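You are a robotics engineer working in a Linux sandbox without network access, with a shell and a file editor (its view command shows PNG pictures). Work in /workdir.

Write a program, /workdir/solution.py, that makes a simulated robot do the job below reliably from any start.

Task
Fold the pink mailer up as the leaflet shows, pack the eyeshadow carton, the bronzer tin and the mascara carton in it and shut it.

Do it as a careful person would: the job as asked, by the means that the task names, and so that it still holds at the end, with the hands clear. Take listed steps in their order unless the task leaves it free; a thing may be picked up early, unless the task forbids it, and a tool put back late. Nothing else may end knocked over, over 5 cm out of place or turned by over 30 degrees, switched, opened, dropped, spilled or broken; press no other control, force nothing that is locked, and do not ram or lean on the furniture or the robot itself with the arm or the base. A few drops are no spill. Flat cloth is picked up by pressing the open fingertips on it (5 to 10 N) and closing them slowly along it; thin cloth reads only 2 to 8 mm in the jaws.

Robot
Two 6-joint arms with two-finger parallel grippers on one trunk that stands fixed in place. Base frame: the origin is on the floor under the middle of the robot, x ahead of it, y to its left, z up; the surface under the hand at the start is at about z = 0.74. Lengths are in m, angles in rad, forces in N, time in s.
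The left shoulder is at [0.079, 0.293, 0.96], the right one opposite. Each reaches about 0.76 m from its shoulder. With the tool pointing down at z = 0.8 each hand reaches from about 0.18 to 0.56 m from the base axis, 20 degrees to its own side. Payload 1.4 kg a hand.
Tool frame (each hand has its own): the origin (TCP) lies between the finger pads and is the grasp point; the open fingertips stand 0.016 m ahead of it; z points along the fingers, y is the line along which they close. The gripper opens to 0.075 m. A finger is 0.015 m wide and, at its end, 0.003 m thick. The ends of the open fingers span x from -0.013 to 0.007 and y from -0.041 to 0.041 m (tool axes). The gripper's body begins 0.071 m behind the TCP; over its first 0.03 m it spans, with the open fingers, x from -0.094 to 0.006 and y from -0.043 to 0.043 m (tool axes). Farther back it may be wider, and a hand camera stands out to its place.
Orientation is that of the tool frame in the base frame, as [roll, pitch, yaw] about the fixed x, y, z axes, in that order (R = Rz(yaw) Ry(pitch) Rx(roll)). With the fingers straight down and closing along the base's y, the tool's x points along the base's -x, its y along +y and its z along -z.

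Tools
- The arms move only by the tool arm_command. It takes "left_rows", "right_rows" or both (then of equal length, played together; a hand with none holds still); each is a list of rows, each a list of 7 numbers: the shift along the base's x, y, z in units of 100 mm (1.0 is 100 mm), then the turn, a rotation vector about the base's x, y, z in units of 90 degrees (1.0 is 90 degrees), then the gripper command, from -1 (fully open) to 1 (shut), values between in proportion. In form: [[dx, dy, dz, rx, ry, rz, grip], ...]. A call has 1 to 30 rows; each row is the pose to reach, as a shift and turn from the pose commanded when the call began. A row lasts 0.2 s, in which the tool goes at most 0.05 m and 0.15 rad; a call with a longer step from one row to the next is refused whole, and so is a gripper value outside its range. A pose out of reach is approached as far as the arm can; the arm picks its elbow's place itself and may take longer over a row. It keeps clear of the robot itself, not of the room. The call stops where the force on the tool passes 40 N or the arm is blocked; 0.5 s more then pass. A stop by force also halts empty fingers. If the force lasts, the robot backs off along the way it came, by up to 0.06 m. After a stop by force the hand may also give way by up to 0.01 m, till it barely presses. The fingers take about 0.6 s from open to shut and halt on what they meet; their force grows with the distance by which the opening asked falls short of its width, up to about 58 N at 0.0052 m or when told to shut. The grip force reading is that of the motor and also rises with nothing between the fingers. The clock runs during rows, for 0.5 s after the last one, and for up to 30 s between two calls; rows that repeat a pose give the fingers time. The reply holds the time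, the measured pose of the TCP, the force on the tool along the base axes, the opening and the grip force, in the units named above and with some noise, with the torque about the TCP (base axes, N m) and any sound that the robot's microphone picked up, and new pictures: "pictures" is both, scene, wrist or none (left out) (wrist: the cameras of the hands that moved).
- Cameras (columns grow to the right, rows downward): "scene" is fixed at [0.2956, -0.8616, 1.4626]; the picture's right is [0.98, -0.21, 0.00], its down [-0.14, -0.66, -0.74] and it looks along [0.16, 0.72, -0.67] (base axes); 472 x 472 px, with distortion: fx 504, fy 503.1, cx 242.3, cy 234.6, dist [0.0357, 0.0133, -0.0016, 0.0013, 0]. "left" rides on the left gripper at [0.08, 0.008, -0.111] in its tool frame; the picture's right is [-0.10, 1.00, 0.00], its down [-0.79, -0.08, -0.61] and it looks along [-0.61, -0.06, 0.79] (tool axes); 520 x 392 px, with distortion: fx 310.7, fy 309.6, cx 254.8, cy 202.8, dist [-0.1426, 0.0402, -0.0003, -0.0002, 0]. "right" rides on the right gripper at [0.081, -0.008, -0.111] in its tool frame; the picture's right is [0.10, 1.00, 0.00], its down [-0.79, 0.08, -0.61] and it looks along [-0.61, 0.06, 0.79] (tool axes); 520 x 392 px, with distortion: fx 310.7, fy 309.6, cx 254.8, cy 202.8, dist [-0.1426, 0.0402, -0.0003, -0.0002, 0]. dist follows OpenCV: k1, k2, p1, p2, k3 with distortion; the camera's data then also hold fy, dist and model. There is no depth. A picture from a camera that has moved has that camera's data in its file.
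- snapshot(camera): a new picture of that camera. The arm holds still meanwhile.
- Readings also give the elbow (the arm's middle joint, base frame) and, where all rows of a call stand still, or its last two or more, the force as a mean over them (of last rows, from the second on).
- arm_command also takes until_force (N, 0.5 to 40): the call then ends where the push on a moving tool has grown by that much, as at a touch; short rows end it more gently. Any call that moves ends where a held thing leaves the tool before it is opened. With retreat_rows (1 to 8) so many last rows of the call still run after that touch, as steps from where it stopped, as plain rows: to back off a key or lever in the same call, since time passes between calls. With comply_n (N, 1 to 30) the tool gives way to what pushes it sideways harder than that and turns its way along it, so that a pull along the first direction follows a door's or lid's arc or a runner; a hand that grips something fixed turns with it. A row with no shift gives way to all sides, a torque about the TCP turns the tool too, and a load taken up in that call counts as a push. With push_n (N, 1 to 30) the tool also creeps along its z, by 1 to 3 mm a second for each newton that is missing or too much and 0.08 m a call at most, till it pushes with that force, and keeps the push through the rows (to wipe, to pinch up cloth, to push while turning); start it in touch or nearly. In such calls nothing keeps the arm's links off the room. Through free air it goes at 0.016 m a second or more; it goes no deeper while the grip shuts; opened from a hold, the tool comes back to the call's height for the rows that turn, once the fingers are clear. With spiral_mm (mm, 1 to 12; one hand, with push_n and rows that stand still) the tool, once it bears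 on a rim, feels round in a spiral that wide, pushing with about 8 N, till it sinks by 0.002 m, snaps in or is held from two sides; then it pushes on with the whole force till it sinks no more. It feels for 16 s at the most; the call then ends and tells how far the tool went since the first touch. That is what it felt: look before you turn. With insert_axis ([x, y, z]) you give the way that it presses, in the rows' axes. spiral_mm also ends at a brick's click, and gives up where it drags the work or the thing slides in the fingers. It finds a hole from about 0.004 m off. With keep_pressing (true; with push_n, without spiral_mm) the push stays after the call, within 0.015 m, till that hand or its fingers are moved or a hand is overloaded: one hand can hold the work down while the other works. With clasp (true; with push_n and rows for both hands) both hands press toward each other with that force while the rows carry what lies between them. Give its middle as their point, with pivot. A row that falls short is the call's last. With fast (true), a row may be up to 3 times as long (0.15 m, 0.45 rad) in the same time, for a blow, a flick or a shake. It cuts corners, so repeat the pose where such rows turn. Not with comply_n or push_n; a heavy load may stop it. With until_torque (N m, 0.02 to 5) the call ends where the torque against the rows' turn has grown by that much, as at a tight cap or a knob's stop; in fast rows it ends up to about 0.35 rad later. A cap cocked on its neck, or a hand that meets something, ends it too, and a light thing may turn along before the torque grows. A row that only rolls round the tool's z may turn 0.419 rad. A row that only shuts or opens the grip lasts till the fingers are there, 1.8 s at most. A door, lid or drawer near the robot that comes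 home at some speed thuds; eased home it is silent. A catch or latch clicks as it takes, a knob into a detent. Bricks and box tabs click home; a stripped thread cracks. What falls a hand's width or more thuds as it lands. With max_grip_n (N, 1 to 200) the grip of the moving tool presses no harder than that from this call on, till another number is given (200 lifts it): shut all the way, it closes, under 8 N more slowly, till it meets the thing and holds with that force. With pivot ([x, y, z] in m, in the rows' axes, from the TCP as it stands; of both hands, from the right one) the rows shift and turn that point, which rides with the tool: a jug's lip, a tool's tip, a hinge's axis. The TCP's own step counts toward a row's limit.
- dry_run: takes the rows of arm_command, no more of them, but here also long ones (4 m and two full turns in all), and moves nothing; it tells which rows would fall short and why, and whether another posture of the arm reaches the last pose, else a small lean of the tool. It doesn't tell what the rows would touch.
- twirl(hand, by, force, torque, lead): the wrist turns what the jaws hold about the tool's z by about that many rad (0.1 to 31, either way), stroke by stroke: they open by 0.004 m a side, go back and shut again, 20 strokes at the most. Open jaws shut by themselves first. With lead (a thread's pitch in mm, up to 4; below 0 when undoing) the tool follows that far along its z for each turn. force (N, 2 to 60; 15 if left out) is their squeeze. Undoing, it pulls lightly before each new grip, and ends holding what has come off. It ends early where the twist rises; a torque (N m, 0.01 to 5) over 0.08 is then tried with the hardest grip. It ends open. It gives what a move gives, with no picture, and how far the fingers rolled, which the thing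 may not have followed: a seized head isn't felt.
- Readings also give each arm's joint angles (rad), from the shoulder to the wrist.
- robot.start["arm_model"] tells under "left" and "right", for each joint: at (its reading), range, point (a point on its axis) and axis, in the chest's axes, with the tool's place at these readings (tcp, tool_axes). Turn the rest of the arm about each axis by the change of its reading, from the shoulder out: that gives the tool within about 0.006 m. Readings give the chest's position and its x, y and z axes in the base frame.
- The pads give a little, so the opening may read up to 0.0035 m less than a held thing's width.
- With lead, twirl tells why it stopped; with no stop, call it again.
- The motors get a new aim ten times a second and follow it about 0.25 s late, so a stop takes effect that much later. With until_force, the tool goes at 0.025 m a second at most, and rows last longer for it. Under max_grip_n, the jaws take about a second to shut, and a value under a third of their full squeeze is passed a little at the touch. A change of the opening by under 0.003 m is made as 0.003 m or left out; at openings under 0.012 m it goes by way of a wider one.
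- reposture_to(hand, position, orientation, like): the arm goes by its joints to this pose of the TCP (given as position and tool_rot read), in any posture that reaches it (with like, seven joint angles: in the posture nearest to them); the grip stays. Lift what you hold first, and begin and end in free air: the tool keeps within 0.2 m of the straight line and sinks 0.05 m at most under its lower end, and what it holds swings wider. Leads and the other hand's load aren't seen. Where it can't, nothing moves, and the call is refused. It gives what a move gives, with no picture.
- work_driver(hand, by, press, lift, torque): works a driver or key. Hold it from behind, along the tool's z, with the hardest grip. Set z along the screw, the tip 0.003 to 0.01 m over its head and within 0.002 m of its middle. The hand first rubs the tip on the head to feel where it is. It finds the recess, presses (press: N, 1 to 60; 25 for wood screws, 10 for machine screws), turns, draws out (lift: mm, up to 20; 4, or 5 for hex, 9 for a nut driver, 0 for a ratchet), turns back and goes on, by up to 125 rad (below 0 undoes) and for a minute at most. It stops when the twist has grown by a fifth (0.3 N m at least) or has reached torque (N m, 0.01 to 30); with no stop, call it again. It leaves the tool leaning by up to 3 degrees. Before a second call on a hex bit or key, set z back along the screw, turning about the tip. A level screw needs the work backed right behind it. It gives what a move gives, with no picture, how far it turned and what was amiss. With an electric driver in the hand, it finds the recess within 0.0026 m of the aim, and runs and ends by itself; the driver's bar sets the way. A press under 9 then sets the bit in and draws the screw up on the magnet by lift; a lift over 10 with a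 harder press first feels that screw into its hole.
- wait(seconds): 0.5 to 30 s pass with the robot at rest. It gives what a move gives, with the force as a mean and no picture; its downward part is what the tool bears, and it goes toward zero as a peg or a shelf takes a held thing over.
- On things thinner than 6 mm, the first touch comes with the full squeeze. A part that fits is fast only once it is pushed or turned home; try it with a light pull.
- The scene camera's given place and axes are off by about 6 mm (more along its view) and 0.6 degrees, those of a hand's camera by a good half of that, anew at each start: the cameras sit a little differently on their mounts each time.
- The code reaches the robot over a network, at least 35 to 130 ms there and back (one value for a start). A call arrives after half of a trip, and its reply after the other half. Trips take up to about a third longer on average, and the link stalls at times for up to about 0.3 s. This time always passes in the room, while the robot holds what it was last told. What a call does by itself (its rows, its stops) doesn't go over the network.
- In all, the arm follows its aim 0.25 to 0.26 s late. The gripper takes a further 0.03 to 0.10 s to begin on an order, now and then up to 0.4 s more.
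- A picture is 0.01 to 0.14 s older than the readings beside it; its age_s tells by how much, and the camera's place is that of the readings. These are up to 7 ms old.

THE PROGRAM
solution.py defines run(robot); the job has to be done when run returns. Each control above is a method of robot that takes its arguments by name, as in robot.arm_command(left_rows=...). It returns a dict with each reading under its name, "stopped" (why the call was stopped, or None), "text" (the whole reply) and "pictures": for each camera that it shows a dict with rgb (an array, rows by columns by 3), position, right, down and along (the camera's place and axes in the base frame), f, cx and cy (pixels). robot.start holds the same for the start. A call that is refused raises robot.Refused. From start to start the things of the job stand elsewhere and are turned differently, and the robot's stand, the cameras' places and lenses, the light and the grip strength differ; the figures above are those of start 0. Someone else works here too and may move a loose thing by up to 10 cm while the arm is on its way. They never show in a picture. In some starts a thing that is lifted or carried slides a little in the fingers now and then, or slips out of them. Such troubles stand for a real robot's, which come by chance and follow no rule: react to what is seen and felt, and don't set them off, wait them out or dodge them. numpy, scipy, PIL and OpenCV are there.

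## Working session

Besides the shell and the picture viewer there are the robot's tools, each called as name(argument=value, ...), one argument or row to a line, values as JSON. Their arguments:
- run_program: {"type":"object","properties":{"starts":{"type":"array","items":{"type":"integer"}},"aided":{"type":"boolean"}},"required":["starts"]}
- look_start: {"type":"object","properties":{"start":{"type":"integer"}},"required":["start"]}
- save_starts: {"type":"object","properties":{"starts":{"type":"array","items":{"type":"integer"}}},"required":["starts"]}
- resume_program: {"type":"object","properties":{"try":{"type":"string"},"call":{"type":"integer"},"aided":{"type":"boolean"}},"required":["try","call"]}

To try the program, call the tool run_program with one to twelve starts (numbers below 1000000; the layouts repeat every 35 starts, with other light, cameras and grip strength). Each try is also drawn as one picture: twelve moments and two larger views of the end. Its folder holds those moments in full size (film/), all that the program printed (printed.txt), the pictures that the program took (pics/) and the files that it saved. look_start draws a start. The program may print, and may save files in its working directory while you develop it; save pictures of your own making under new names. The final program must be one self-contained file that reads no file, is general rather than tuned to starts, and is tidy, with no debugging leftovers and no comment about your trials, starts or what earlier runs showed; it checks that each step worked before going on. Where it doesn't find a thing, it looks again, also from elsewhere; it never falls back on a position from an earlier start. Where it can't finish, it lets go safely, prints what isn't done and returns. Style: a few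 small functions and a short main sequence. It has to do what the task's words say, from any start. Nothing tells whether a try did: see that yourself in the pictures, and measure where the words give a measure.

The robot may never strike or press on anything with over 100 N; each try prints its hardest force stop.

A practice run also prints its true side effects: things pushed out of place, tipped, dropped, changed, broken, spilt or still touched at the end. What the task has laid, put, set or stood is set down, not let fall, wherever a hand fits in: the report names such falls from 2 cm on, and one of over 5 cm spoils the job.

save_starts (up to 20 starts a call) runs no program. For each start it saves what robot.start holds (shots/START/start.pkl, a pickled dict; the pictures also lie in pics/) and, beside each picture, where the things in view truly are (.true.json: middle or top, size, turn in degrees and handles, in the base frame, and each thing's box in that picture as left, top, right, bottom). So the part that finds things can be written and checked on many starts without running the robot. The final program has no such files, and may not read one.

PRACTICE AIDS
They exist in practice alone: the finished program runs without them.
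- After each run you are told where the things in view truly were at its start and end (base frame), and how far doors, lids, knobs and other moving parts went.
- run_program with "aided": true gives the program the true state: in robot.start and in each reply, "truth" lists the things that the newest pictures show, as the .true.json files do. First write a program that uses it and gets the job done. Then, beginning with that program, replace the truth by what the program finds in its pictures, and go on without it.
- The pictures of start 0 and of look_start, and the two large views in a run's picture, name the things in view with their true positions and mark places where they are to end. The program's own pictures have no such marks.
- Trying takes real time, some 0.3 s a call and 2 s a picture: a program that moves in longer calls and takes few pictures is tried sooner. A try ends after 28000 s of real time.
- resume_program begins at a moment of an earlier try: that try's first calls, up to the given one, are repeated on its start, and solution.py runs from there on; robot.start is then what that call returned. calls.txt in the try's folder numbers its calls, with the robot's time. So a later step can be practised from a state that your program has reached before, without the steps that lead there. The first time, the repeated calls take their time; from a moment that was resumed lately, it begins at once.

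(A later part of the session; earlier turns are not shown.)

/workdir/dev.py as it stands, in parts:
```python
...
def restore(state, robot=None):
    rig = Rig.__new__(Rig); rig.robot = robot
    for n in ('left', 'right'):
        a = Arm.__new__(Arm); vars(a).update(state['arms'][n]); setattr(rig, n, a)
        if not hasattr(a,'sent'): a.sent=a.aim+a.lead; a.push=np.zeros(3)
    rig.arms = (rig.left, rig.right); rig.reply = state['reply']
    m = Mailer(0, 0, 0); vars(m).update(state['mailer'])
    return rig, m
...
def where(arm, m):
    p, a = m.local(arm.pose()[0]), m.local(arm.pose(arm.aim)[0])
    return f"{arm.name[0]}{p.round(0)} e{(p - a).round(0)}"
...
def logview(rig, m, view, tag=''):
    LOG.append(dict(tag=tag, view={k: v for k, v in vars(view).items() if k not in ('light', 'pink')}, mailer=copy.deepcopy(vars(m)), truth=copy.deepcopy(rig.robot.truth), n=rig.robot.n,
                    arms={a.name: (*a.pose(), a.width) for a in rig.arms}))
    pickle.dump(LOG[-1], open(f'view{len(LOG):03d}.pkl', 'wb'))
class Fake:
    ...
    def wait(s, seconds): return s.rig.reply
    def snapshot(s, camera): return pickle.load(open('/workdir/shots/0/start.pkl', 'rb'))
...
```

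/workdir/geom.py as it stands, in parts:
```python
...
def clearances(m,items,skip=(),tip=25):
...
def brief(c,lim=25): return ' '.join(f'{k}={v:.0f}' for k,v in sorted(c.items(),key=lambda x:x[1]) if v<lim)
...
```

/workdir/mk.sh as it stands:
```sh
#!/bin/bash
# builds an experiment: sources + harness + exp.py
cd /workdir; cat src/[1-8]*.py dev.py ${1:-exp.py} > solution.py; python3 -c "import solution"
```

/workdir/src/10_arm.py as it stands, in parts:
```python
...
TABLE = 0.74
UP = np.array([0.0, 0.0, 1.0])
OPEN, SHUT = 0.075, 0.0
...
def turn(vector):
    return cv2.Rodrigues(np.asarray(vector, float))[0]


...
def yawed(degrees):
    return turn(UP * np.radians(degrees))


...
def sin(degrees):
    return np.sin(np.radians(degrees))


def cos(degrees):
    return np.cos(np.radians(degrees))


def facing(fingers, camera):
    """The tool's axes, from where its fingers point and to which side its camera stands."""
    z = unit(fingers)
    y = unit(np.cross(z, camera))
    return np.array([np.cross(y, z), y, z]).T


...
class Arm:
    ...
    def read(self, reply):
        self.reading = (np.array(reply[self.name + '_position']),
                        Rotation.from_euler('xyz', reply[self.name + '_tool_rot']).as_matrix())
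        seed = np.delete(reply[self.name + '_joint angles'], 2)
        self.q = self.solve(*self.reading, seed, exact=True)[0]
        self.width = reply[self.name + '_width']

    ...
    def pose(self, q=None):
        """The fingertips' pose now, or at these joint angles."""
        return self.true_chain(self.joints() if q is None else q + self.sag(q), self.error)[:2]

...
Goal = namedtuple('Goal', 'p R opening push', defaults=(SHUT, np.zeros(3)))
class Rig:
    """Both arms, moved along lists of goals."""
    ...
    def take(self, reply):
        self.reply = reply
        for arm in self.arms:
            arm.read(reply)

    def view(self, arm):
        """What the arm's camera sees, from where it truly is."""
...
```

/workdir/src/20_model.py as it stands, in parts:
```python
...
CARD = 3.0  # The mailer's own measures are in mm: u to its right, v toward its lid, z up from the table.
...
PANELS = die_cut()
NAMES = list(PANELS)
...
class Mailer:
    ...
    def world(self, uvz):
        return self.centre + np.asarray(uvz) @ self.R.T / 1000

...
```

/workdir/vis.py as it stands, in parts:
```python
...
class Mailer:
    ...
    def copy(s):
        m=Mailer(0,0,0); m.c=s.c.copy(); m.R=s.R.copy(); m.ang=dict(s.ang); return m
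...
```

```bash
cd /workdir && cat dev.py exp.py geom.py off.py dry.py mont.py; ls runs; ls start0/pics
```

```text
# ---- development harness (not part of the final program)
import pickle, os, time
np.set_printoptions(suppress=True, linewidth=200)
class Counter:
    def __init__(s, robot, n=0):
        s.r, s.n, s.start, s.Refused, s.truth = robot, n, robot.start, robot.Refused, {}
        s.note(robot.start)
    def note(s, r):
        for t in (r.get('truth') or []) if isinstance(r, dict) else []:
            s.truth[t['name'].replace('pink mailer ', '')] = dict(t, n=s.n)
    def __getattr__(s, name):
        f = getattr(s.r, name)
        def call(**kw):
            s.n += 1
            r = f(**kw); s.note(r)
            return r
        return call
def pack_state(o):
    if isinstance(o, Arm): return ('Arm', o.name)
    return o
def save(rig, mailer, tag, **extra):
    state = dict(n=rig.robot.n, arms={a.name: dict(vars(a)) for a in rig.arms}, mailer=dict(vars(mailer)), extra=extra, truth=rig.robot.truth, reply=rig.reply)
    pickle.dump(state, open(f'{tag}.ckpt', 'wb')); print(f'[ckpt {tag} call {rig.robot.n} t={rig.reply["time"]:.0f}]')
def restore(state, robot=None):
    rig = Rig.__new__(Rig); rig.robot = robot
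    for n in ('left', 'right'):
        a = Arm.__new__(Arm); vars(a).update(state['arms'][n]); setattr(rig, n, a)
        if not hasattr(a,'sent'): a.sent=a.aim+a.lead; a.push=np.zeros(3)
    rig.arms = (rig.left, rig.right); rig.reply = state['reply']
    m = Mailer(0, 0, 0); vars(m).update(state['mailer'])
    return rig, m
def load(robot, path):
    state = pickle.load(open('/workdir/runs/' + path + '.ckpt', 'rb'))
    c = Counter(robot, state['n']); c.truth = {**state['truth'], **c.truth}
    rig, m = restore(state, c); rig.extra = state['extra']
    d = np.abs(np.array(robot.start['right_position']) - state['reply']['right_position']).max() if 'right_position' in robot.start else -1
    if d > 5e-4 or d < 0: print('RESUME MISMATCH', d)
    return rig, m
def short(n): return ''.join(w[0].upper() for w in n.split()) if ' ' in n else n
def tr(rig, tag=''):
    T = rig.robot.truth; m = T.get('pink mailer')
    s = f"{m['centre'][0]:.3f},{m['centre'][1]:.3f},{m['centre'][2]:.3f} y{m['yaw']:.1f} t{m['tilt']:.0f}" if m else ''
    print(tag, s, ' '.join(f"{short(n)}={t['now']:.0f}" + ('' if t['n'] == rig.robot.n else '?') for n, t in sorted(T.items()) if 'now' in t and abs(t['now']) > 0.6))
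def where(arm, m):
    p, a = m.local(arm.pose()[0]), m.local(arm.pose(arm.aim)[0])
    return f"{arm.name[0]}{p.round(0)} e{(p - a).round(0)}"
LOG = []
def logview(rig, m, view, tag=''):
    LOG.append(dict(tag=tag, view={k: v for k, v in vars(view).items() if k not in ('light', 'pink')}, mailer=copy.deepcopy(vars(m)), truth=copy.deepcopy(rig.robot.truth), n=rig.robot.n,
                    arms={a.name: (*a.pose(), a.width) for a in rig.arms}))
    pickle.dump(LOG[-1], open(f'view{len(LOG):03d}.pkl', 'wb'))
class Fake:
    "an ideal robot, for checking code and reach offline"
    class Refused(Exception): pass
    def __init__(s, rig):
        s.rig, s.n, s.truth, s.t = rig, 0, __import__('collections').defaultdict(lambda: dict(now=0)), 0; s.cmd = {a.name: a.commanded for a in rig.arms}; s.w = {a.name: a.width for a in rig.arms}; s.trace = []
    def arm_command(s, **kw):
        s.n += 1; r = dict(s.rig.reply, stopped=None, text=''); n = 0
        for a in s.rig.arms:
            rows = kw.get(a.name + '_rows')
            if rows:
                n = len(rows); X = np.vstack([np.zeros(7), rows]); st = np.linalg.norm(np.diff(X[:, :3], axis=0), axis=1).max() / 10
                an = max(np.linalg.norm(turn_of(turn(b[3:6] * np.pi / 2) @ turn(c[3:6] * np.pi / 2).T)) for b, c in zip(X, X[1:]))
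                if st > .05 or an > .15: print('STEP', st, an)
                p, R = a.chain(a.aim)[:2]; r[a.name + '_position'] = p; r[a.name + '_tool_rot'] = Rotation.from_matrix(R).as_euler('xyz')
                r[a.name + '_joint angles'] = np.insert(a.aim, 2, 0); r[a.name + '_width'] = a.opening
        s.t += n * .2 + .5; r['time'] = s.t
        return r
    def wait(s, seconds): return s.rig.reply
    def snapshot(s, camera): return pickle.load(open('/workdir/shots/0/start.pkl', 'rb'))
_way = Arm.way_to
def way_checked(self, goal, count):
    out = _way(self, goal, count); p, R = self.pose(self.aim); e = np.linalg.norm(p - goal.p); an = np.degrees(np.linalg.norm(turn_of(R @ goal.R.T)))
    if e > .004 or an > 1.5: print(f'IK {self.name} {e * 1000:.0f}mm {an:.0f}deg', goal.p.round(3), self.aim.round(2))
    return out
Arm.way_to = way_checked
def force(a):
    p,R,P,A=a.chain(a.q); J=np.cross(A,p+R@TIP-P); W=1/(a.FRICTION*a.STIFFNESS)
    return np.linalg.lstsq(J*W[:,None],(a.sent-a.q)/a.FRICTION,rcond=None)[0]
def run(robot):
    rig, m = load(robot, '011_start19/cal')
    L, a = rig.arms
    RH=m.R@facing((.15,0,-1),(-.5,-1,0)); hold=m.world([-90,0,3])
    R=m.R@facing((0,0,-1),(0,-1,0)); p=m.world([150,0,3])
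    rig.move({L:[(hold+.03*UP,RH,SHUT)],a:[(p+.03*UP,R,SHUT)]},step=None)
    rig.move({L:[(hold,RH,SHUT),(hold,RH,SHUT,-18*UP)],a:[(p,R,SHUT),(p,R,SHUT,-7*UP)]},step=.01)
    for f in (0,2,4,6,8,10):
        rig.move({a:[(p,R,SHUT,-7*UP-f*m.R[:,0])]},rest=2); print(f,where(a,m),(force(a)@m.R).round(1),where(L,m))
    rig.move({a:[(a.pose()[0],R,SHUT),(a.pose()[0]+.05*UP,R,SHUT)],L:[(hold,RH,SHUT),(hold+.05*UP,RH,SHUT)]}); park(rig,L); tr(rig)
    first=True
    for u,edge,N,C in ((0,-119,14,5),(0,-119,14,8),(40,-127.2,16,7)):
        def G(th,dv=0,dz=0,N=0,w=OPEN):
            R=m.R@facing((0,-sin(th),-cos(th)),(1,0,0)); sg=np.sign(R[:,1]@m.R[:,1])
            return (m.world([u,edge+74+dv,3+dz])-R@[0,sg*OPEN/2,0],R,w,-N*UP)
        rig.move({a:[G(-8,-5,30)]},step=None,pictures='wrist' if first else 'none',max_grip_n=C); first=False
        rig.move({a:[G(-8,-5,7.5),G(-8,-5,7.5,2),G(-8,0,7.5,2),G(-2.3,0,0,2),G(-2.3,0,0,N)]},step=.005); tr(rig,where(a,m))
        rig.move({a:[G(-2.3,0,0,N,SHUT)]},rest=5); print('w',a.width,rig.reply['right_grasp_force'])
        for th in (5,12,20,30):
            rig.move({a:[G(th,0,0,N,SHUT)]},step=.02); tr(rig,f'{th} w {a.width} {where(a,m)}')
        rig.move({a:[G(30,0,0,N)]},rest=3); rig.move({a:[G(20,0,0),G(0,0,50)]},pictures='wrist'); tr(rig,'released')
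        if rig.robot.truth['front wall']['now']>4: break
exec(open('/workdir/off.py').read())
from scipy.spatial import cKDTree
def _box(x,y,z,s=9):
    g=[np.linspace(a,b,max(2,int((b-a)/s)+2)) for a,b in (x,y,z)]; P=np.stack(np.meshgrid(*g),-1).reshape(-1,3)
    return P[((P==[x[0],y[0],z[0]])|(P==[x[1],y[1],z[1]])).any(1)]
def _finger():
    P=[]
    for d in (0,4,8,13,19,26,33,40,47,54,60,66,72,80,88,98):
        x0=np.interp(d,[0,46,59,66,72],[-5,-44,-59,-74,-92]); t=np.interp(d,[0,20,40,60,88],[2,5.5,10,18,27])
        for x in np.linspace(x0,5.5,max(2,int((5.5-x0)/8)+2)):
            P+=[(x,0,-d),(x,t,-d)]
        P+=[(x0,t/2,-d),(5.5,t/2,-d)]
    return np.array(P)
FING=_finger()
_a=np.linspace(0,2*np.pi,16,endpoint=False)
BODY=np.vstack([_box((-95,6),(-44,44),(-116,-84)),[(-45+30*np.cos(a),30*np.sin(a),z) for a in _a for z in np.arange(-120,-215,-10)],_box((-15,70),(-8,8),(-141,-129)),_box((62,102),(-25,25),(-152,-112))])
def cloud(a,q,w,true=True):
    p,R,P,A=a.true_chain(q+a.sag(q),a.error) if true else a.chain(q)
    if not true: p=p+R@TIP
    F=FING+(0,w*500,0); H=np.vstack([F,F*(1,-1,1),BODY])
    links=np.vstack([np.linspace(P[i],P[j],n) for i,j,n in ((2,3,14),(3,4,5))]+[[P[3]+A[3]*.015,P[3]-A[3]*.015]])
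    return p+H@R.T/1000, -H[:,2]*(np.arange(len(H))<2*len(F))+200*(np.arange(len(H))>=2*len(F)), links
DT=np.array([cv2.distanceTransform(1-p.mask,cv2.DIST_L2,5) for p in PANELS.values()])
def panel_dist(m,P,skip=()):
    R,t=m.frames(); X=np.einsum('kji,knj->kni',R,P[None]-t[:,None])*1000
    u=np.clip(np.round(X[...,0]+260),0,519).astype(int); v=np.clip(np.round(X[...,1]+140),0,459).astype(int)
    out=np.hypot(X[...,0]+260-u,X[...,1]+140-v); D=np.hypot(DT[np.arange(len(R))[:,None],v,u]+np.where(out>1,out,0),X[...,2])-1.5
    for s in skip: D[NAMES.index(s)]=1e3
    return D
def platform(P): return np.hypot(np.maximum(P[:,0]-.14,0),np.maximum(np.maximum(P[:,2]-.915,.80-P[:,2]),0))*1000
def clearances(m,items,skip=(),tip=25):
    "items: list of (arm, goal, seed q). Returns dict of clearances in mm"
    out={}; sent=[]; qs=[]
    for a,g,q0 in items:
        g=Goal(*g); a.lead=np.zeros(6); q,e=a.solve(g.p,g.R,q0); a.aim=q; s=a.aim_at(q,np.array(g.push,float)); n=a.name[0]; qs.append(q)
        P,depth,links=cloud(a,q,g.opening); far=depth>tip
        D=panel_dist(m,P[far],skip); k=D.min(1).argmin(); out[n+':'+short(NAMES[k])]=D.min()
        out[n+':table']=min((P[far,2].min()-TABLE)*1000+5,(links[:,2].min()-TABLE)*1000-40)
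        out[n+':linkcard']=panel_dist(m,links).min()-38
        S=cloud(a,s,g.opening,False); sent.append(S)
        out[n+':plat']=min(platform(S[0]).min(),platform(S[2]).min()-35)-15
        out[n+':lim']=np.minimum(s-a.range[:,0],a.range[:,1]-s).min()*150-e*3000
        if len(items)>1: sent.append((P,depth,links))
    if len(items)>1:
        d=[]
        for A,B in ((sent[0],sent[2]),(sent[1],sent[3])):
            TA,TB=cKDTree(A[0]),cKDTree(B[0]); d.append(min(TA.query(B[0][::2])[0].min()*1000,TA.query(B[2])[0].min()*1000-38,TB.query(A[2])[0].min()*1000-38,cKDTree(A[2]).query(B[2])[0].min()*1000-76))
        out['hands']=min(d)-20
    return out,qs
def brief(c,lim=25): return ' '.join(f'{k}={v:.0f}' for k,v in sorted(c.items(),key=lambda x:x[1]) if v<lim)
def fresh():
    rig=Rig(type('R',(),dict(start=start(19)))); return rig
def picture(m,items,eyes=((-.1,-.5,1.1),(.36,0,1.7),(.36,-.9,.85)),f=900):
    ims=[]
    for eye in eyes:
        eye=np.array(eye,float); look=m.centre+(0,0,.08); z=unit(look-eye); x=unit(np.cross(z,UP if abs(z[2])<.95 else (1,0,0))); y=np.cross(z,x)
        v=View(dict(rgb=np.zeros((420,520,3),np.uint8),position=eye,right=x,down=y,along=z,f=f*np.linalg.norm(look-eye),cx=260,cy=210)); im=np.full((420,520,3),255,np.uint8)
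        for n,p in PANELS.items(): cv2.polylines(im,[v.project(m.on(n,np.c_[p.outline,0*p.outline[:,0]])).round().astype(np.int32)],True,(150,80,220),1,cv2.LINE_AA)
        for (a,g,q),col in zip(items,((200,60,0),(0,130,0))):
            P,d,l=cloud(a,a.solve(g[0],g[1],q)[0],Goal(*g).opening)
            for uv in v.project(P): cv2.circle(im,tuple(np.round(uv).astype(int)),0,col,-1)
            for uv in v.project(l): cv2.circle(im,tuple(np.round(uv).astype(int)),int(f*.035),col,1)
        ims.append(im)
    return ims
if False:
    rig,m=restore(pickle.load(open('runs/011_start19/cal.ckpt','rb'))); L,a=rig.arms
    for t,w in ((15,.03),(20,.03),(25,.03)):
        R=m.R@facing((0,sin(t),-cos(t)),(1,0,0)); p=m.world([50,-135.2,20])+R@[0,np.sign(R[:,1]@m.R[:,1])*w/2,0]
        print(t,brief(clearances(m,[(a,(p,R,w),a.q)])[0]))
    for f,h,N,C,u,t,w in (((.25,-.15,-1),(-70,10,3),23,12,30,4,.075),((.6,0,-.8),(-35,15,3),20,9,40,10,.045)):
      for th in (0,5,15):
        R=m.R@facing((0,sin(t),-cos(t)),(1,0,0)); p=m.folded({'front':th}).on('front',(u,-127.2,-1.5))+R@[0,np.sign(R[:,1]@m.R[:,1])*w/2,0]; F=m.R@[0,C,0]
        print(th,brief(clearances(m,[(a,(p,R,w,F),a.q),(L,(m.world(h),m.R@facing(f,(0,-1,0)),0,-N*UP-.6*F),L.q)])[0],60))
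def aimed(az,tilt,cam):
    "fingers tilted from straight down by tilt toward azimuth az (0=+u, 90=+v); camera toward azimuth cam"
    return turn(np.radians(tilt)*np.array([sin(az),-cos(az),0]))@facing((0,0,-1),(cos(cam),sin(cam),0))
def score(frames,x,xcs=(.345,.385),show=False,cap=22,tip=25):
    tot=[]
    for xc in xcs:
        m0=Mailer(xc,0,-90); qs=None
        for m,goals,*skip in frames(m0,x):
            if qs is None: qs=[SEED[a.name] for a,g in goals]
            c,qs=clearances(m,[(a,g,q) for (a,g),q in zip(goals,qs)],skip[0] if skip else (),tip); tot+=list(c.values())
            if show: print('  ',xc,brief(c,cap))
    tot=np.minimum(tot,cap+10); return -np.log(np.sum(np.exp(-(tot-tot.min())/5)))*5+tot.min()
def optimise(frames,x0,sig,n=150,pen=None,seed=0,**kw):
    rng=np.random.default_rng(seed); x=np.array(x0,float); sig=np.array(sig,float); f=lambda x:score(frames,x,**kw)-(pen(x) if pen else 0); best=f(x); s=1
    for i in range(n):
        y=x+s*sig*rng.normal(size=len(x))*(rng.random(len(x))<.5); v=f(y)
        if v>best: x,best=y,v; s=min(s*1.3,1.5)
        else: s=max(s*.95,.15)
    print('best',round(best,1),x.round().tolist()); score(frames,x.round(),show=True,**kw); return x.round()
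RIG=fresh(); LA,RA=RIG.arms
SEED={'right':np.array([.5,.5,1.5,.9,1.57,0]),'left':np.array([-.5,.5,1.5,.9,1.57,0])}
if abs(np.linalg.norm(LA.chain(SEED['left'])[0][1])>.4): SEED['left'][0]*=-1
import glob
for _f in sorted(glob.glob('/workdir/src/[1-8]*.py'))+['/workdir/dev.py']: exec(compile(open(_f).read(),_f,'exec'))
from mont import mont
from geo import truth
def start(i): return pickle.load(open(f'/workdir/shots/{i}/start.pkl','rb'))
def draw(m,view,sc=2,reach=3):
    im=cv2.resize(view.rgb[...,::-1].copy(),None,fx=sc,fy=sc,interpolation=cv2.INTER_CUBIC); o=match_edges(view,m,reach)
    for uv,g,c in zip(o['pixel'],agreeing(o),o['card']):
        cv2.circle(im,tuple(np.round(((uv+.5)*sc-.5)*16).astype(int)),int(8*sc),((0,255,0) if not c else (255,255,0)) if g else (0,0,255),-1,cv2.LINE_AA,4)
    return im
def loadview(path):
    e=pickle.load(open(path,'rb')); d=e['view']
    v=View(dict(rgb=d['rgb'],position=d['C'],right=d['R'][:,0],down=d['R'][:,1],along=d['R'][:,2],f=d['f'][0],fy=d['f'][1],cx=d['middle'][0],cy=d['middle'][1],dist=d['dist']))
    for k in ('pivot','joints'):
        if k in d: setattr(v,k,d[k])
    m=Mailer(0,0,0); vars(m).update(e['mailer']); return v,m,e
# runs exp.py against the ideal robot
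import sys,os
exec(open('/workdir/off.py').read()); os.chdir('/workdir/tmp')
def load(robot,path):
    st=pickle.load(open('/workdir/runs/'+path+'.ckpt','rb')); rig,m=restore(st); rig.robot=Fake(rig); rig.extra=st['extra']; return rig,m
def tr(*a): pass
exec(open('/workdir/'+(sys.argv[1] if len(sys.argv)>1 else 'exp.py')).read()); run(None); print('dry ok')
import sys, cv2, numpy as np
def mont(paths, out, cols=3, scale=1.0, labels=None):
    ims=[cv2.imread(p) if isinstance(p,str) else p for p in paths]
    ims=[cv2.resize(i,None,fx=scale,fy=scale,interpolation=cv2.INTER_CUBIC if scale>1 else cv2.INTER_AREA) for i in ims]
    h=max(i.shape[0] for i in ims); w=max(i.shape[1] for i in ims)
    rows=(len(ims)+cols-1)//cols
    M=np.zeros((rows*h,cols*w,3),np.uint8)
    for k,i in enumerate(ims):
        r,c=divmod(k,cols)
        M[r*h:r*h+i.shape[0],c*w:c*w+i.shape[1]]=i
        lab = labels[k] if labels else (paths[k].split('/')[-1][:-4] if isinstance(paths[k],str) else str(k))
        cv2.putText(M,str(lab),(c*w+4,r*h+14),cv2.FONT_HERSHEY_SIMPLEX,0.45,(0,255,255),1,cv2.LINE_AA)
    cv2.imwrite(out,M)
if __name__=='__main__':
    mont(sys.argv[4:],sys.argv[1],int(sys.argv[2]),float(sys.argv[3]))
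003_start11
004_start19
005_start19
005_start4
006_start19
007_start19
008_start19
009_start19
010_start11
010_start19
011_start19
012_start19
013_start19
014_start19
015_start19
016_start19
017_start19
018_start19
019_start19
020_start19
000_left.json
000_left.png
000_right.json
000_right.png
000_scene.json
000_scene.png
```

View /workdir/start0/pics/000_scene.png

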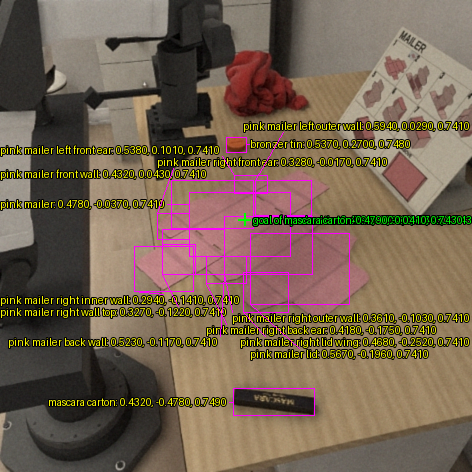

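```bash
cd /workdir && ls runs/020_start19 runs/020_start19/film runs/020_start19/pics; cat runs/020_start19/printed.txt; cat shots/19/pics/*scene.true.json | head -c 5000; ls shots/19 shots/19/pics
```

```text
runs/020_start19:
calls.txt
film
film.png
pics
printed.txt
solution.py

runs/020_start19/film:
00_96s.png
01_104s.png
02_104s.png
03_109s.png
04_115s.png
05_115s.png
06_123s.png
07_123s.png
08_129s.png
09_137s.png
10_137s.png
11_140s.png

runs/020_start19/pics:
053_right.json
053_right.png
064_right.json
064_right.png
0 r[150.  -1.   2.] e[ 0. -1. -1.] [-0.5 -0.4 -9.8] l[-90.  -1.   2.] e[ 0. -1. -1.]
2 r[150.  -1.   2.] e[-0. -1. -1.] [-2.5 -0.4 -9.8] l[-90.  -1.   2.] e[ 0. -1. -1.]
4 r[150.  -1.   2.] e[-0. -1. -1.] [-4.6 -0.3 -9.8] l[-90.  -1.   2.] e[ 0. -1. -1.]
6 r[150.  -2.   2.] e[-0. -2. -1.] [-6.6 -0.3 -9.5] l[-90.  -1.   2.] e[ 0. -1. -1.]
8 r[150.  -1.   2.] e[-0. -1. -1.] [-8.6 -0.3 -9.4] l[-90.  -1.   2.] e[ 0. -1. -1.]
10 r[127.  -1.   2.] e[-23.  -1.  -1.] [-7. -0. -9.] l[-90.  -1.   2.] e[-0. -1. -1.]
 0.379,-0.035,0.742 y-87.0 t0 
r[  2. -88.   0.] e[ 2. -5. -1.] 0.379,-0.035,0.741 y-87.0 t0 
w 0.0669 4.3
5 w 0.0666 r[  2. -85.   4.] e[ 2. -2. -2.] 0.379,-0.035,0.741 y-87.0 t0 FW=7
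12 w 0.0642 r[  2. -85.   8.] e[ 2. -3. -3.] 0.379,-0.035,0.741 y-87.0 t0 FW=14
20 w 0.0636 r[  2. -84.  13.] e[ 2. -3. -3.] 0.379,-0.035,0.741 y-87.0 t0 FW=23
30 w 0.0336 r[  1. -71.  10.] e[  1.   6. -12.] 0.382,-0.034,0.742 y-87.0 t0 FW=10
released 0.385,-0.035,0.742 y-87.0 t0 FW=10
{"time_s": 0.0, "things": [{"name": "pink mailer", "centre": [0.379, -0.035, 0.741], "size": [0.196, 0.113, 0.003], "yaw": -87.0, "tilt": 0, "foot_top_z": [0.74, 0.743], "box": [233, 222, 312, 283]}, {"name": "eyeshadow carton", "centre": [0.289, 0.272, 0.748], "size": [0.078, 0.052, 0.016], "yaw": 73.0, "tilt": 0, "foot_top_z": [0.74, 0.756], "box": [235, 335, 286, 380]}, {"name": "pink mailer inside", "top": [0.383, -0.035, 0.743], "size": [0.152, 0.086], "yaw": -87.0}, {"name": "bronzer tin", "centre": [0.4, 0.297, 0.748], "size": [0.054, 0.054, 0.016], "yaw": -75.0, "tilt": 0, "foot_top_z": [0.74, 0.756], "box": [181, 335, 212, 362]}, {"name": "mascara carton", "centre": [0.331, -0.357, 0.749], "size": [0.125, 0.02, 0.019], "yaw": -54.0, "tilt": 0, "foot_top_z": [0.74, 0.759], "box": [326, 165, 352, 197]}, {"name": "pink mailer right front ear", "centre": [0.295, -0.16, 0.741], "handles": [[0.3, -0.179, 0.741]], "moves": "turns", "axis": [-1.0, -0.05, 0.0], "pivot": [0.292, -0.135, 0.741], "now": -0.0, "shut_open": [90.0, 0.0], "box": [313, 219, 344, 237]}, {"name": "pink mailer left front ear", "centre": [0.283, 0.08, 0.741], "handles": [[0.285, 0.099, 0.741]], "moves": "turns", "axis": [1.0, 0.05, 0.0], "pivot": [0.282, 0.055, 0.741], "now": -0.0, "shut_open": [90.0, 0.0], "box": [281, 282, 321, 305]}, {"name": "pink mailer left wall top", "centre": [0.37, 0.137, 0.741], "moves": "turns", "axis": [1.0, 0.05, 0.0], "pivot": [0.37, 0.134, 0.741], "now": 0.0, "shut_open": [90.0, 0.0], "box":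 [221, 292, 275, 307]}, {"name": "pink mailer left outer wall", "centre": [0.372, 0.099, 0.741], "moves": "turns", "axis": [1.0, 0.05, 0.0], "pivot": [0.374, 0.063, 0.741], "now": -0.0, "shut_open": [90.0, 0.0], "box": [220, 271, 287, 306]}, {"name": "pink mailer left inner wall", "centre": [0.368, 0.176, 0.741], "handles": [[0.367, 0.203, 0.741]], "moves": "turns", "axis": [1.0, 0.05, 0.0], "pivot": [0.37, 0.141, 0.741], "now": 0.0, "shut_open": [90.0, 0.0], "box": [209, 295, 274, 331]}, {"name": "pink mailer right outer wall", "centre": [0.386, -0.169, 0.741], "moves": "turns", "axis": [-1.0, -0.05, 0.0], "pivot": [0.385, -0.133, 0.741], "now": -0.0, "shut_open": [90.0, 0.0], "box": [274, 204, 321, 231]}, {"name": "pink mailer front wall", "centre": [0.288, -0.04, 0.741], "moves": "turns", "axis": [-0.05, 1.0, 0.0], "pivot": [0.323, -0.038, 0.741], "now": 0.0, "shut_open": [90.0, 0.0], "box": [287, 231, 343, 291]}, {"name": "pink mailer right wall top", "centre": [0.388, -0.208, 0.741], "moves": "turns", "axis": [-1.0, -0.05, 0.0], "pivot": [0.388, -0.204, 0.741], "now": 0.0, "shut_open": [90.0, 0.0], "box": [275, 204, 320, 213]}, {"name": "pink mailer right inner wall", "centre": [0.39, -0.246, 0.741], "handles": [[0.392, -0.273, 0.741]], "moves": "turns", "axis": [-1.0, -0.05, 0.0], "pivot": [0.389, -0.211, 0.741], "now": 0.0, "shut_open": [90.0, 0.0], "box": [276, 191, 326, 212]}, {"name": "pink mailer left back ear", "centre": [0.464, 0.089, 0.741], "handles": [[0.459, 0.109, 0.741]], "moves": "turns", "axis": [1.0, 0.05, 0.0], "pivot": [0.467, 0.064, 0.741], "now": 0.0, "shut_open": [90.0, 0.0], "box": [199, 263, 233, 285]}, {"name": "pink mailer right back ear", "centre": [0.476, -0.15, 0.741], "handles": [[0.473, -0.17, 0.741]], "moves": "turns", "axis": [-1.0,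 -0.05, 0.0], "pivot": [0.477, -0.125, 0.741], "now": 0.0, "shut_open": [90.0, 0.0], "box": [235, 207, 259, 220]}]}shots/19:
pics
start.pkl

shots/19/pics:
000_left.json
000_left.png
000_left.true.json
000_right.json
000_right.png
000_right.true.json
000_scene.json
000_scene.png
000_scene.true.json
```

```bash
cd /workdir
cat > src/50_fold.py <<'EOF'


# ------------------------------------------------------------------------------ folding

SPRING = 20  # degrees by which a crease springs back


def place(mailer, uvz, axes, opening=SHUT, push=(0, 0, 0)):
    """A goal that is given in the mailer's frame."""
    return Goal(mailer.world(uvz), mailer.R @ axes, opening, mailer.R @ push)


def crack(rig, arm, mailer, name, edge, sweep, camera):
    """Bends a panel up with one hand: one fingertip holds the card down behind the crease while the other lifts the edge."""
    panel, angle = PANELS[name], mailer.fold[name]
    length = (np.r_[edge, 0] - panel.hinge) @ panel.out
    span = min(OPEN * 1000, length * cos(angle) + 12)
    heel = np.r_[edge, CARD] + (length * cos(angle) - length - span) * panel.out

    def goal(lean, out=0, up=0, press=0, width=span, shut=False):
        bend = turn(panel.axis * np.radians(lean))
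        return place(mailer, heel + out * panel.out + up * UP + bend @ panel.out * width / 2, bend @ facing(-UP, camera),
                     SHUT if shut else width / 1000, -press * UP)

    rig.move({arm: [goal(-8, 5, 35 + length * sin(angle))]}, step=None, max_grip_n=6)
    rig.move({arm: [goal(-8, 5, 16)]})
    rig.move({arm: [goal(-8, 5, 7.5), goal(-8, 5, 7.5, 2), goal(-8, -1, 7.5, 2), goal(-2.3, -1, 0, 2), goal(-2.3, -1, 0, 14)]}, step=0.005)
    tr(rig, 'down ' + where(arm, mailer))
    rig.move({arm: [goal(-2.3, press=14, shut=True)]}, rest=4)
    width = arm.width * 1000
    tr(rig, f'shut {width:.1f} ' + where(arm, mailer))
    for lean in np.linspace(0, sweep, 3)[1:]:
        rig.move({arm: [goal(lean, press=14, width=width - lean / 8, shut=True)]})
        tr(rig, f'{lean} w {arm.width * 1000:.1f} ' + where(arm, mailer))
    rig.move({arm: [goal(sweep / 2, press=8, width=width, shut=True), goal(sweep / 2, press=8, width=OPEN * 1000)]}, rest=2)
    rig.move({arm: [goal(0, 5, 8, width=OPEN * 1000), goal(0, 5, 90, width=OPEN * 1000)]})


def bend(rig, arm, mailer, name, spot, fingers, camera, start, target):
    """Pinches a raised wall at a spot and turns it about its crease. The hand's axes are those for the flat blank."""
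    panel, axes = PANELS[name], facing(fingers, camera)

    def goal(angle, back=0, opening=SHUT, press=0):
        swing = turn(panel.axis * np.radians(angle))
        tip = panel.hinge + CARD / 2 * UP + swing @ (np.r_[spot, 0] - panel.hinge - back * axes[:, 2])
        return place(mailer, tip, swing @ axes, opening, -press * UP)

    rig.move({arm: [goal(start, 70, 0.04)]}, step=None, max_grip_n=15)
    rig.move({arm: [goal(start, 0, 0.04)]})
    tr(rig, 'in ' + where(arm, mailer))
    rig.move({arm: [goal(start)]}, rest=5)
    tr(rig, f'shut {arm.width * 1000:.1f} ' + where(arm, mailer))
    rig.move({arm: [goal(angle, press=3) for angle in np.linspace(start, target + SPRING, 6)[1:]]})
    tr(rig, f'over {arm.width * 1000:.1f} ' + where(arm, mailer))
    rig.move({arm: [goal(target), goal(target, opening=0.03)]}, rest=3)
    rig.move({arm: [goal(target, 80, 0.03)]})
EOF
cat >> dev.py <<'EOF'
OFFSET = np.array([-0.0125, -0.0005, 0])
def tname(n): return {'front': 'front wall', 'back': 'back wall', 'flap': 'tuck flap'}.get(n, n.replace(' wing', ' lid wing'))
def cheat(rig, m, tag='', arm=None):
    "mailer state from the truth"
    if isinstance(rig.robot, Fake): return
    if arm: rig.take(rig.robot.wait(seconds=0.5)); logview(rig, m, rig.view(arm), tag)
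    s = rig.robot.snapshot(camera='scene'); T = rig.robot.truth
    t = T['pink mailer']; m.centre = np.r_[t['centre'][:2], TABLE] + OFFSET; m.R = yawed(t['yaw'])
    for n in NAMES[1:]:
        k = next((k for k in T if k == tname(n) or (n == 'flap' and 'flap' in k)), None)
        if k: m.fold[n] = T[k]['now']
    tr(rig, '== ' + tag)
EOF
cat > dry.py <<'EOF'
# runs exp.py against the ideal robot, with clearance warnings
import sys,os
exec(open('/workdir/geom.py').read()); os.chdir('/workdir/tmp')
def load(robot,path):
    st=pickle.load(open('/workdir/runs/'+path+'.ckpt','rb')); rig,m=restore(st); rig.robot=Fake(rig); rig.extra=st['extra']; globals()['M']=m; return rig,m
def tr(*a): pass
def save(*a,**k): pass
_move=Rig.move
def move(self,paths,**kw):
    import inspect; fr=inspect.stack()[1]; worst={}
    for k in range(max(map(len,paths.values()))):
        items=[]
        for a in self.arms:
            b=copy.copy(a); g=Goal(*paths[a][min(k,len(paths[a])-1)]) if a in paths else Goal(*a.pose(a.aim),a.opening,a.push); items.append((b,g,a.aim))
        for key,v in clearances(M,items)[0].items(): worst[key]=min(worst.get(key,1e3),v)
    s=brief({k:v for k,v in worst.items()},LIM)
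    if s: print(f'{fr.function}:{fr.lineno}',s)
    return _move(self,paths,**kw)
Rig.move=move; LIM=3
exec(open('/workdir/'+(sys.argv[1] if len(sys.argv)>1 else 'exp.py')).read()); run(None); print('dry ok')
EOF
cat > exp.py <<'EOF'
def run(robot):
    rig, m = load(robot, '011_start19/cal')
    L, a = rig.arms
    for k,sweep in enumerate((30,38,38)):
        crack(rig,a,m,'front',(35,-127.2),sweep,(1,0,0)); m.fold['front']+=sweep-18; cheat(rig,m,'crack',a)
        if m.fold['front']>45: break
    bend(rig,a,m,'front',(35,-82),(0,1,0),(1,0,0),max(62,m.fold['front']),90); m.fold['front']=90; cheat(rig,m,'bend',a)
    save(rig,m,'front')
    for k,sweep in enumerate((35,45,45)):
        crack(rig,a,m,'back',(117,123.6),sweep,(-1,0,0)); m.fold['back']+=sweep-18; cheat(rig,m,'crack',a)
        save(rig,m,f'back{k}')
        if m.fold['back']>35: break
EOF
python3 dry.py
```

```text
crack:27 r:front=-0
bend:51 r:front=0
crack:33 r:RFE=2
crack:27 r:RW=-1
crack:33 r:RFE=-1
dry ok
```

```bash
cd /workdir && ./mk.sh
```

```text
(no output)
```

resume_program(
  try="011_start19",
  call=26,
  aided=true,
)

```text
start 19: the program crashed; ended at 199 s after 59 calls; force stops 0; side effects: none; picture: runs/021_start19/film.png
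truly, at the start (base frame, m): pink mailer middle [0.379, -0.035, 0.741], turned -87.0 degrees; eyeshadow carton middle [0.289, 0.272, 0.748], turned 73.0 degrees; pink mailer inside top [0.383, -0.035, 0.743], turned -87.0 degrees; bronzer tin middle [0.4, 0.297, 0.748], turned -75.0 degrees; mascara carton middle [0.331, -0.357, 0.749], turned -54.0 degrees; pink mailer right front ear middle [0.295, -0.16, 0.741], turned to -0.0 degrees (shut 90.0, open 0.0); pink mailer left front ear middle [0.283, 0.08, 0.741], turned to -0.0 degrees (shut 90.0, open 0.0); pink mailer left wall top middle [0.37, 0.137, 0.741], turned to 0.0 degrees (shut 90.0, open 0.0); pink mailer left outer wall middle [0.372, 0.099, 0.741], turned to -0.0 degrees (shut 90.0, open 0.0); pink mailer left inner wall middle [0.368, 0.176, 0.741], turned to 0.0 degrees (shut 90.0, open 0.0); pink mailer right outer wall middle [0.386, -0.169, 0.741], turned to -0.0 degrees (shut 90.0, open 0.0); pink mailer front wall middle [0.288, -0.04, 0.741], turned to 0.0 degrees (shut 90.0, open 0.0); pink mailer right wall top middle [0.388, -0.208, 0.741], turned to 0.0 degrees (shut 90.0, open 0.0); pink mailer right inner wall middle [0.39, -0.246, 0.741], turned to 0.0 degrees (shut 90.0, open 0.0); pink mailer left back ear middle [0.464, 0.089, 0.741], turned to 0.0 degrees (shut 90.0, open 0.0); pink mailer right back ear middle [0.476, -0.15, 0.741], turned to 0.0 degrees (shut 90.0, open 0.0)
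truly, at the end (base frame, m): pink mailer middle [0.383, -0.035, 0.742], turned -88.0 degrees; eyeshadow carton middle [0.289, 0.272, 0.748], turned 73.0 degrees; pink mailer inside top [0.387, -0.035, 0.743], turned -88.0 degrees; bronzer tin middle [0.4, 0.297, 0.748], turned -75.0 degrees; mascara carton middle [0.331, -0.357, 0.749], turned -54.0 degrees; pink mailer right back ear middle [0.477, -0.152, 0.742], turned to 0.0 degrees (shut 90.0, open 0.0); pink mailer right outer wall middle [0.387, -0.169, 0.742], turned to -0.0 degrees (shut 90.0, open 0.0); pink mailer right wall top middle [0.389, -0.208, 0.742], turned to 0.2 degrees (shut 90.0, open 0.0); pink mailer right inner wall middle [0.39, -0.246, 0.742], turned to 0.1 degrees (shut 90.0, open 0.0); pink mailer back wall middle [0.475, -0.032, 0.742], turned to 0.4 degrees (shut 90.0, open 0.0); pink mailer right lid wing middle [0.569, -0.143, 0.742], turned to 0.7 degrees (shut 90.0, open 0.0); pink mailer right front ear middle [0.299, -0.158, 0.755], turned to 0.0 degrees (shut 90.0, open 0.0); pink mailer lid middle [0.565, -0.029, 0.742], turned to -0.6 degrees (shut 90.0, open 0.0); pink mailer front wall middle [0.294, -0.038, 0.756], turned to 23.9 degrees (shut 90.0, open 0.0); pink mailer left back ear middle [0.47, 0.088, 0.742], turned to -0.0 degrees (shut 90.0, open 0.0); pink mailer tuck flap middle [0.652, -0.026, 0.742], turned to 0.3 degrees (shut 90.0, open 0.0)
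truly, parts that move: pink mailer right front ear turns from 90 (shut) to 0 (open) degrees: -0 at the start, -0 to -0 on the way, 0 at the end; pink mailer left front ear turns from 90 (shut) to 0 (open) degrees: -0 at the start, -0 to -0 on the way, 0 at the end; pink mailer left wall top turns from 90 (shut) to 0 (open) degrees: 0 at the start, 0 to 0 on the way, -0 at the end; pink mailer left outer wall turns from 90 (shut) to 0 (open) degrees: -0 at the start, -0 to 0.2 on the way, 0 at the end; pink mailer left inner wall turns from 90 (shut) to 0 (open) degrees: 0 at the start, 0 to 0 on the way, -0 at the end; pink mailer right outer wall turns from 90 (shut) to 0 (open) degrees: -0 at the start, -0 to 0.2 on the way, -0 at the end; pink mailer front wall turns from 90 (shut) to 0 (open) degrees: 0 at the start, 0 to 68.4 on the way, 23.9 at the end; pink mailer right wall top turns from 90 (shut) to 0 (open) degrees: 0 at the start, 0 to 0.2 on the way, 0.2 at the end
own r[ 37. -90.   1.] e[ 2. -8. -0.] 0.379,-0.035,0.742 y-87.0 t0 FW=24
shut 64.8 r[ 38. -86.   0.] e[ 1. -4. -1.] 0.379,-0.035,0.742 y-87.0 t0 FW=24
19.0 w 60.6 r[ 38. -85.  14.] e[  3. -10.   1.] 0.380,-0.035,0.741 y-87.0 t0 FW=48
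38.0 w 55.8 r[ 38. -80.  26.] e[  3. -10.   5.] 0.380,-0.035,0.741 y-87.0 t0 FW=68
== crack 0.383,-0.034,0.742 y-87.0 t0 FW=32
in r[ 34. -67.  24.] e[-1.  1.  0.] 0.386,-0.033,0.742 y-87.0 t0 FW=19
shut 0.0 r[ 32. -67.  22.] e[-3.  2. -2.] 0.386,-0.033,0.742 y-87.0 t0 FW=23
over 0.0 r[ 34. -47.  17.] e[-1.  1. -8.] 0.386,-0.033,0.742 y-87.0 t0 FW=23
== bend 0.386,-0.033,0.742 y-87.0 t0 FW=23
[ckpt front call 68 t=166]
down r[116.  90.   1.] e[-1.  5. -0.] 0.386,-0.033,0.742 y-87.0 t0 FW=23
shut 73.5 r[117.  89.   1.] e[ 1.  3. -1.] 0.386,-0.033,0.742 y-87.0 t0 FW=24
17.5 w 53.4 r[118.  78.  11.] e[ 1. -5. -3.] 0.386,-0.033,0.742 y-87.0 t0 FW=24 lid=-1
35.0 w 28.2 r[118.  65.  12.] e[  1. -12. -11.] 0.386,-0.034,0.742 y-87.0 t0 FW=24 lid=-1
== crack 0.385,-0.034,0.742 y-87.0 t0 FW=24
[ckpt back0 call 79 t=188]
down r[117.  91.   1.] e[-0.  6. -0.] 0.385,-0.034,0.742 y-87.0 t0 FW=24
shut 68.4 r[116.  90.   2.] e[ 1.  4. -1.] 0.385,-0.034,0.742 y-87.0 t0 FW=24
22.5 w 48.0 r[118.  76.  12.] e[ 1. -2. -3.] 0.383,-0.034,0.742 y-88.0 t0 FW=24 lid=-1 RLW=1
Traceback (most recent call last):
  File "solution.py", line 799, in run
    crack(rig,a,m,'back',(117,123.6),sweep,(-1,0,0)); m.fold['back']+=sweep-18; cheat(rig,m,'crack',a)
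    ~~~~~^^^^^^^^^^^^^^^^^^^^^^^^^^^^^^^^^^^^^^^^^^^
  File "solution.py", line 676, in crack
    rig.move({arm: [goal(lean, press=14, width=width - lean / 8, shut=True)]})
    ~~~~~~~~^^^^^^^^^^^^^^^^^^^^^^^^^^^^^^^^^^^^^^^^^^^^^^^^^^^^^^^^^^^^^^^^^^
  File "solution.py", line 205, in move
    self.play({arm: each[first:first + 30] for arm, each in rows.items()},
    ~~~~~~~~~^^^^^^^^^^^^^^^^^^^^^^^^^^^^^^^^^^^^^^^^^^^^^^^^^^^^^^^^^^^^^
  File "solution.py", line 223, in play
    raise Trouble(fault)
<run_path>.Trouble: stopped in row 4 (right hand): the arm was blocked (hand on something outside); the commanded pose is now the measured one
```

```bash
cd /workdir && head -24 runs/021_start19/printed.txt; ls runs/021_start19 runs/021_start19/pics
```

```text
down r[ 38. -95.   0.] e[ 3. -6. -1.] 0.379,-0.035,0.742 y-87.0 t0 
shut 67.8 r[ 39. -91.  -0.] e[ 2. -3. -1.] 0.379,-0.035,0.742 y-87.0 t0 
15.0 w 67.8 r[ 39. -91.  11.] e[ 4. -7. -0.] 0.379,-0.035,0.741 y-87.0 t0 FW=18
30.0 w 67.5 r[ 40. -87.  20.] e[ 5. -7.  1.] 0.379,-0.035,0.741 y-87.0 t0 FW=33
== crack 0.379,-0.035,0.742 y-87.0 t0 FW=12
down r[ 37. -93.   1.] e[ 2. -6. -1.] 0.379,-0.035,0.742 y-87.0 t0 FW=12
shut 66.9 r[ 38. -91.   0.] e[ 1. -4. -1.] 0.379,-0.035,0.742 y-87.0 t0 FW=12
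19.0 w 66.9 r[ 38. -90.  14.] e[ 3. -8.  0.] 0.379,-0.035,0.741 y-87.0 t0 FW=34
38.0 w 65.1 r[ 38. -84.  25.] e[ 3. -8.  3.] 0.379,-0.035,0.741 y-87.0 t0 FW=53
== crack 0.379,-0.035,0.742 y-87.0 t0 FW=24
down r[ 37. -90.   1.] e[ 2. -8. -0.] 0.379,-0.035,0.742 y-87.0 t0 FW=24
shut 64.8 r[ 38. -86.   0.] e[ 1. -4. -1.] 0.379,-0.035,0.742 y-87.0 t0 FW=24
19.0 w 60.6 r[ 38. -85.  14.] e[  3. -10.   1.] 0.380,-0.035,0.741 y-87.0 t0 FW=48
38.0 w 55.8 r[ 38. -80.  26.] e[  3. -10.   5.] 0.380,-0.035,0.741 y-87.0 t0 FW=68
== crack 0.383,-0.034,0.742 y-87.0 t0 FW=32
in r[ 34. -67.  24.] e[-1.  1.  0.] 0.386,-0.033,0.742 y-87.0 t0 FW=19
shut 0.0 r[ 32. -67.  22.] e[-3.  2. -2.] 0.386,-0.033,0.742 y-87.0 t0 FW=23
over 0.0 r[ 34. -47.  17.] e[-1.  1. -8.] 0.386,-0.033,0.742 y-87.0 t0 FW=23
== bend 0.386,-0.033,0.742 y-87.0 t0 FW=23
[ckpt front call 68 t=166]
down r[116.  90.   1.] e[-1.  5. -0.] 0.386,-0.033,0.742 y-87.0 t0 FW=23
shut 73.5 r[117.  89.   1.] e[ 1.  3. -1.] 0.386,-0.033,0.742 y-87.0 t0 FW=24
17.5 w 53.4 r[118.  78.  11.] e[ 1. -5. -3.] 0.386,-0.033,0.742 y-87.0 t0 FW=24 lid=-1
35.0 w 28.2 r[118.  65.  12.] e[  1. -12. -11.] 0.386,-0.034,0.742 y-87.0 t0 FW=24 lid=-1
runs/021_start19:
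back0.ckpt
calls.txt
film
film.png
front.ckpt
pics
printed.txt
solution.py
view001.pkl
view002.pkl
view003.pkl
view004.pkl
view005.pkl

runs/021_start19/pics:
051_right.json
051_right.png
052_scene.json
052_scene.png
064_right.json
064_right.png
065_scene.json
065_scene.png
077_right.json
077_right.png
078_scene.json
078_scene.png
087_right.json
087_right.png
088_scene.json
088_scene.png
100_right.json
100_right.png
101_scene.json
101_scene.png
```

View /workdir/runs/021_start19/film.png

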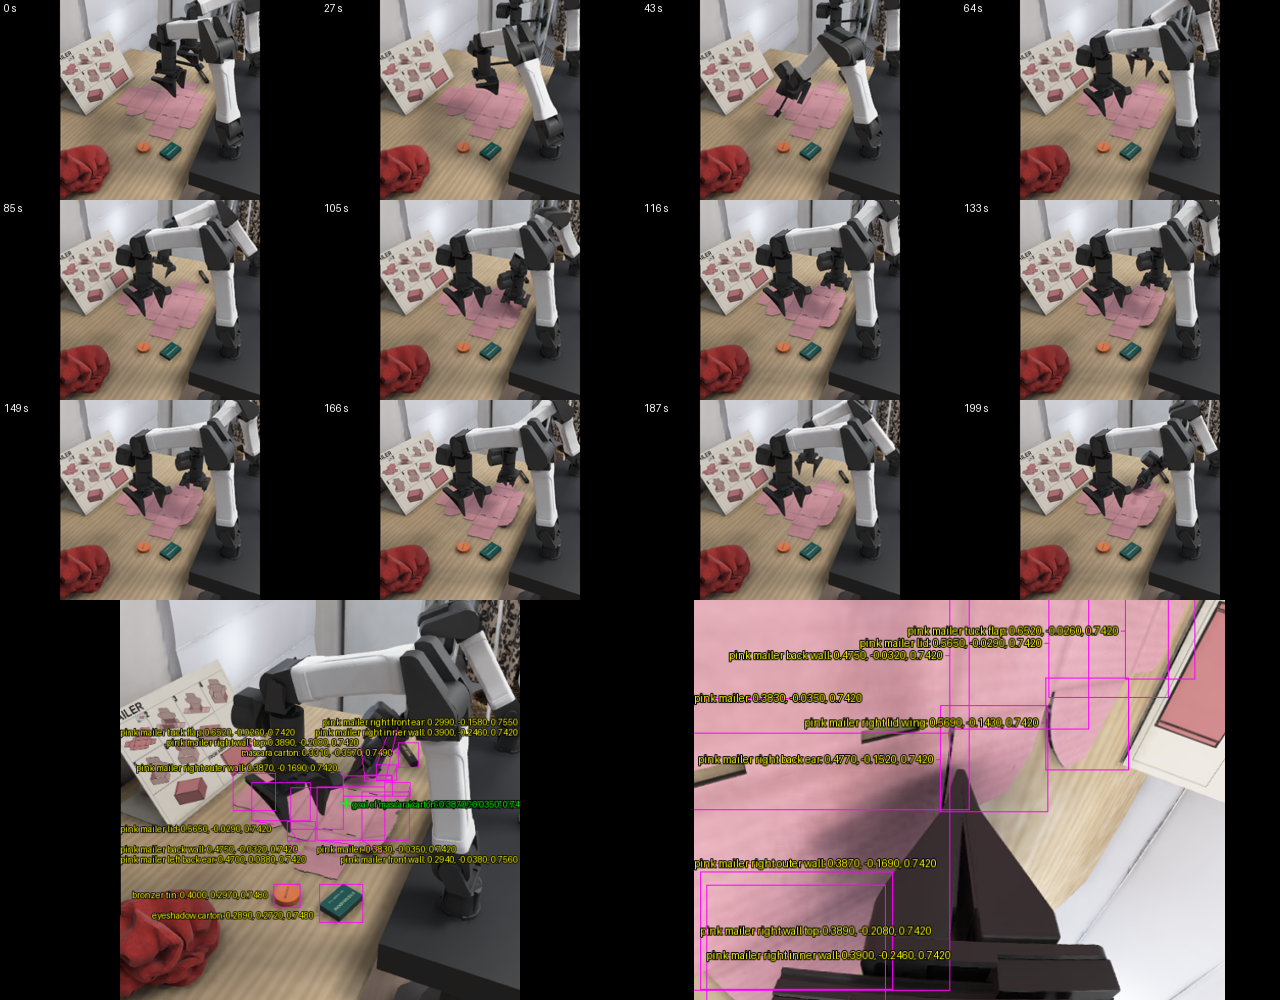

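```bash
cd /workdir && cat > exp.py <<'EOF'
def run(robot):
    rig, m = load(robot, '021_start19/front')
    L, a = rig.arms
    crack(rig,a,m,'front',(35,-127.2),38,(1,0,0)); m.fold['front']=32; cheat(rig,m,'crack')
    panel=PANELS['front']; axes=facing((0,1,0),(1,0,0))
    def goal(angle, wall=None, s=25, back=0, opening=SHUT, press=0):
        swing = turn(panel.axis * np.radians(angle)); w=turn(panel.axis*np.radians(angle if wall is None else wall))
        mid=panel.hinge+(35,0,1.5)+w@panel.out*(s+70)/2
        return place(m, mid+swing@axes[:,2]*((70-s)/2-back), swing @ axes, opening, -press * UP)
    th=m.fold['front']
    rig.move({a:[goal(60,th,back=60,opening=.05)]},step=None,max_grip_n=15)
    rig.move({a:[goal(60,th,opening=.05)]}); tr(rig,'in '+where(a,m))
    rig.move({a:[goal(60,th),goal(60)]},step=.005,rest=4); tr(rig,f'shut {a.width*1000:.1f} '+where(a,m))
    for top,dwell in ((90,0),(110,0),(110,20),(130,0)):
        rig.move({a:[goal(x,press=3) for x in np.linspace(60,top,6)[1:]]}); tr(rig,f'over {top} {a.width*1000:.1f} '+where(a,m))
        if dwell: rig.take(rig.robot.wait(seconds=dwell)); tr(rig,'dwelt')
        rig.move({a:[goal(x,press=3) for x in np.linspace(top,70,6)[1:]]})
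        rig.move({a:[goal(70,60,opening=.07)]},rest=3); tr(rig,'released')
        rig.take(rig.robot.wait(seconds=5)); cheat(rig,m,'later')
        rig.move({a:[goal(60)]},rest=5)
EOF
python3 dry.py && ./mk.sh
```

```text
crack:27 r:front=2
crack:33 r:lim=-2
IK right 10mm 2deg [ 0.331 -0.071  0.742] [ 0.63  1.29  0.84  1.51  1.22 -1.09]
run:13 r:front=-1
run:18 r:front=0
run:18 r:front=0
run:18 r:front=0
run:15 r:lim=-192
IK right 53mm 12deg [ 0.335 -0.071  0.761] [ 0.62  1.35  0.66  1.51  1.21 -1.11]
run:18 r:front=0
dry ok
```

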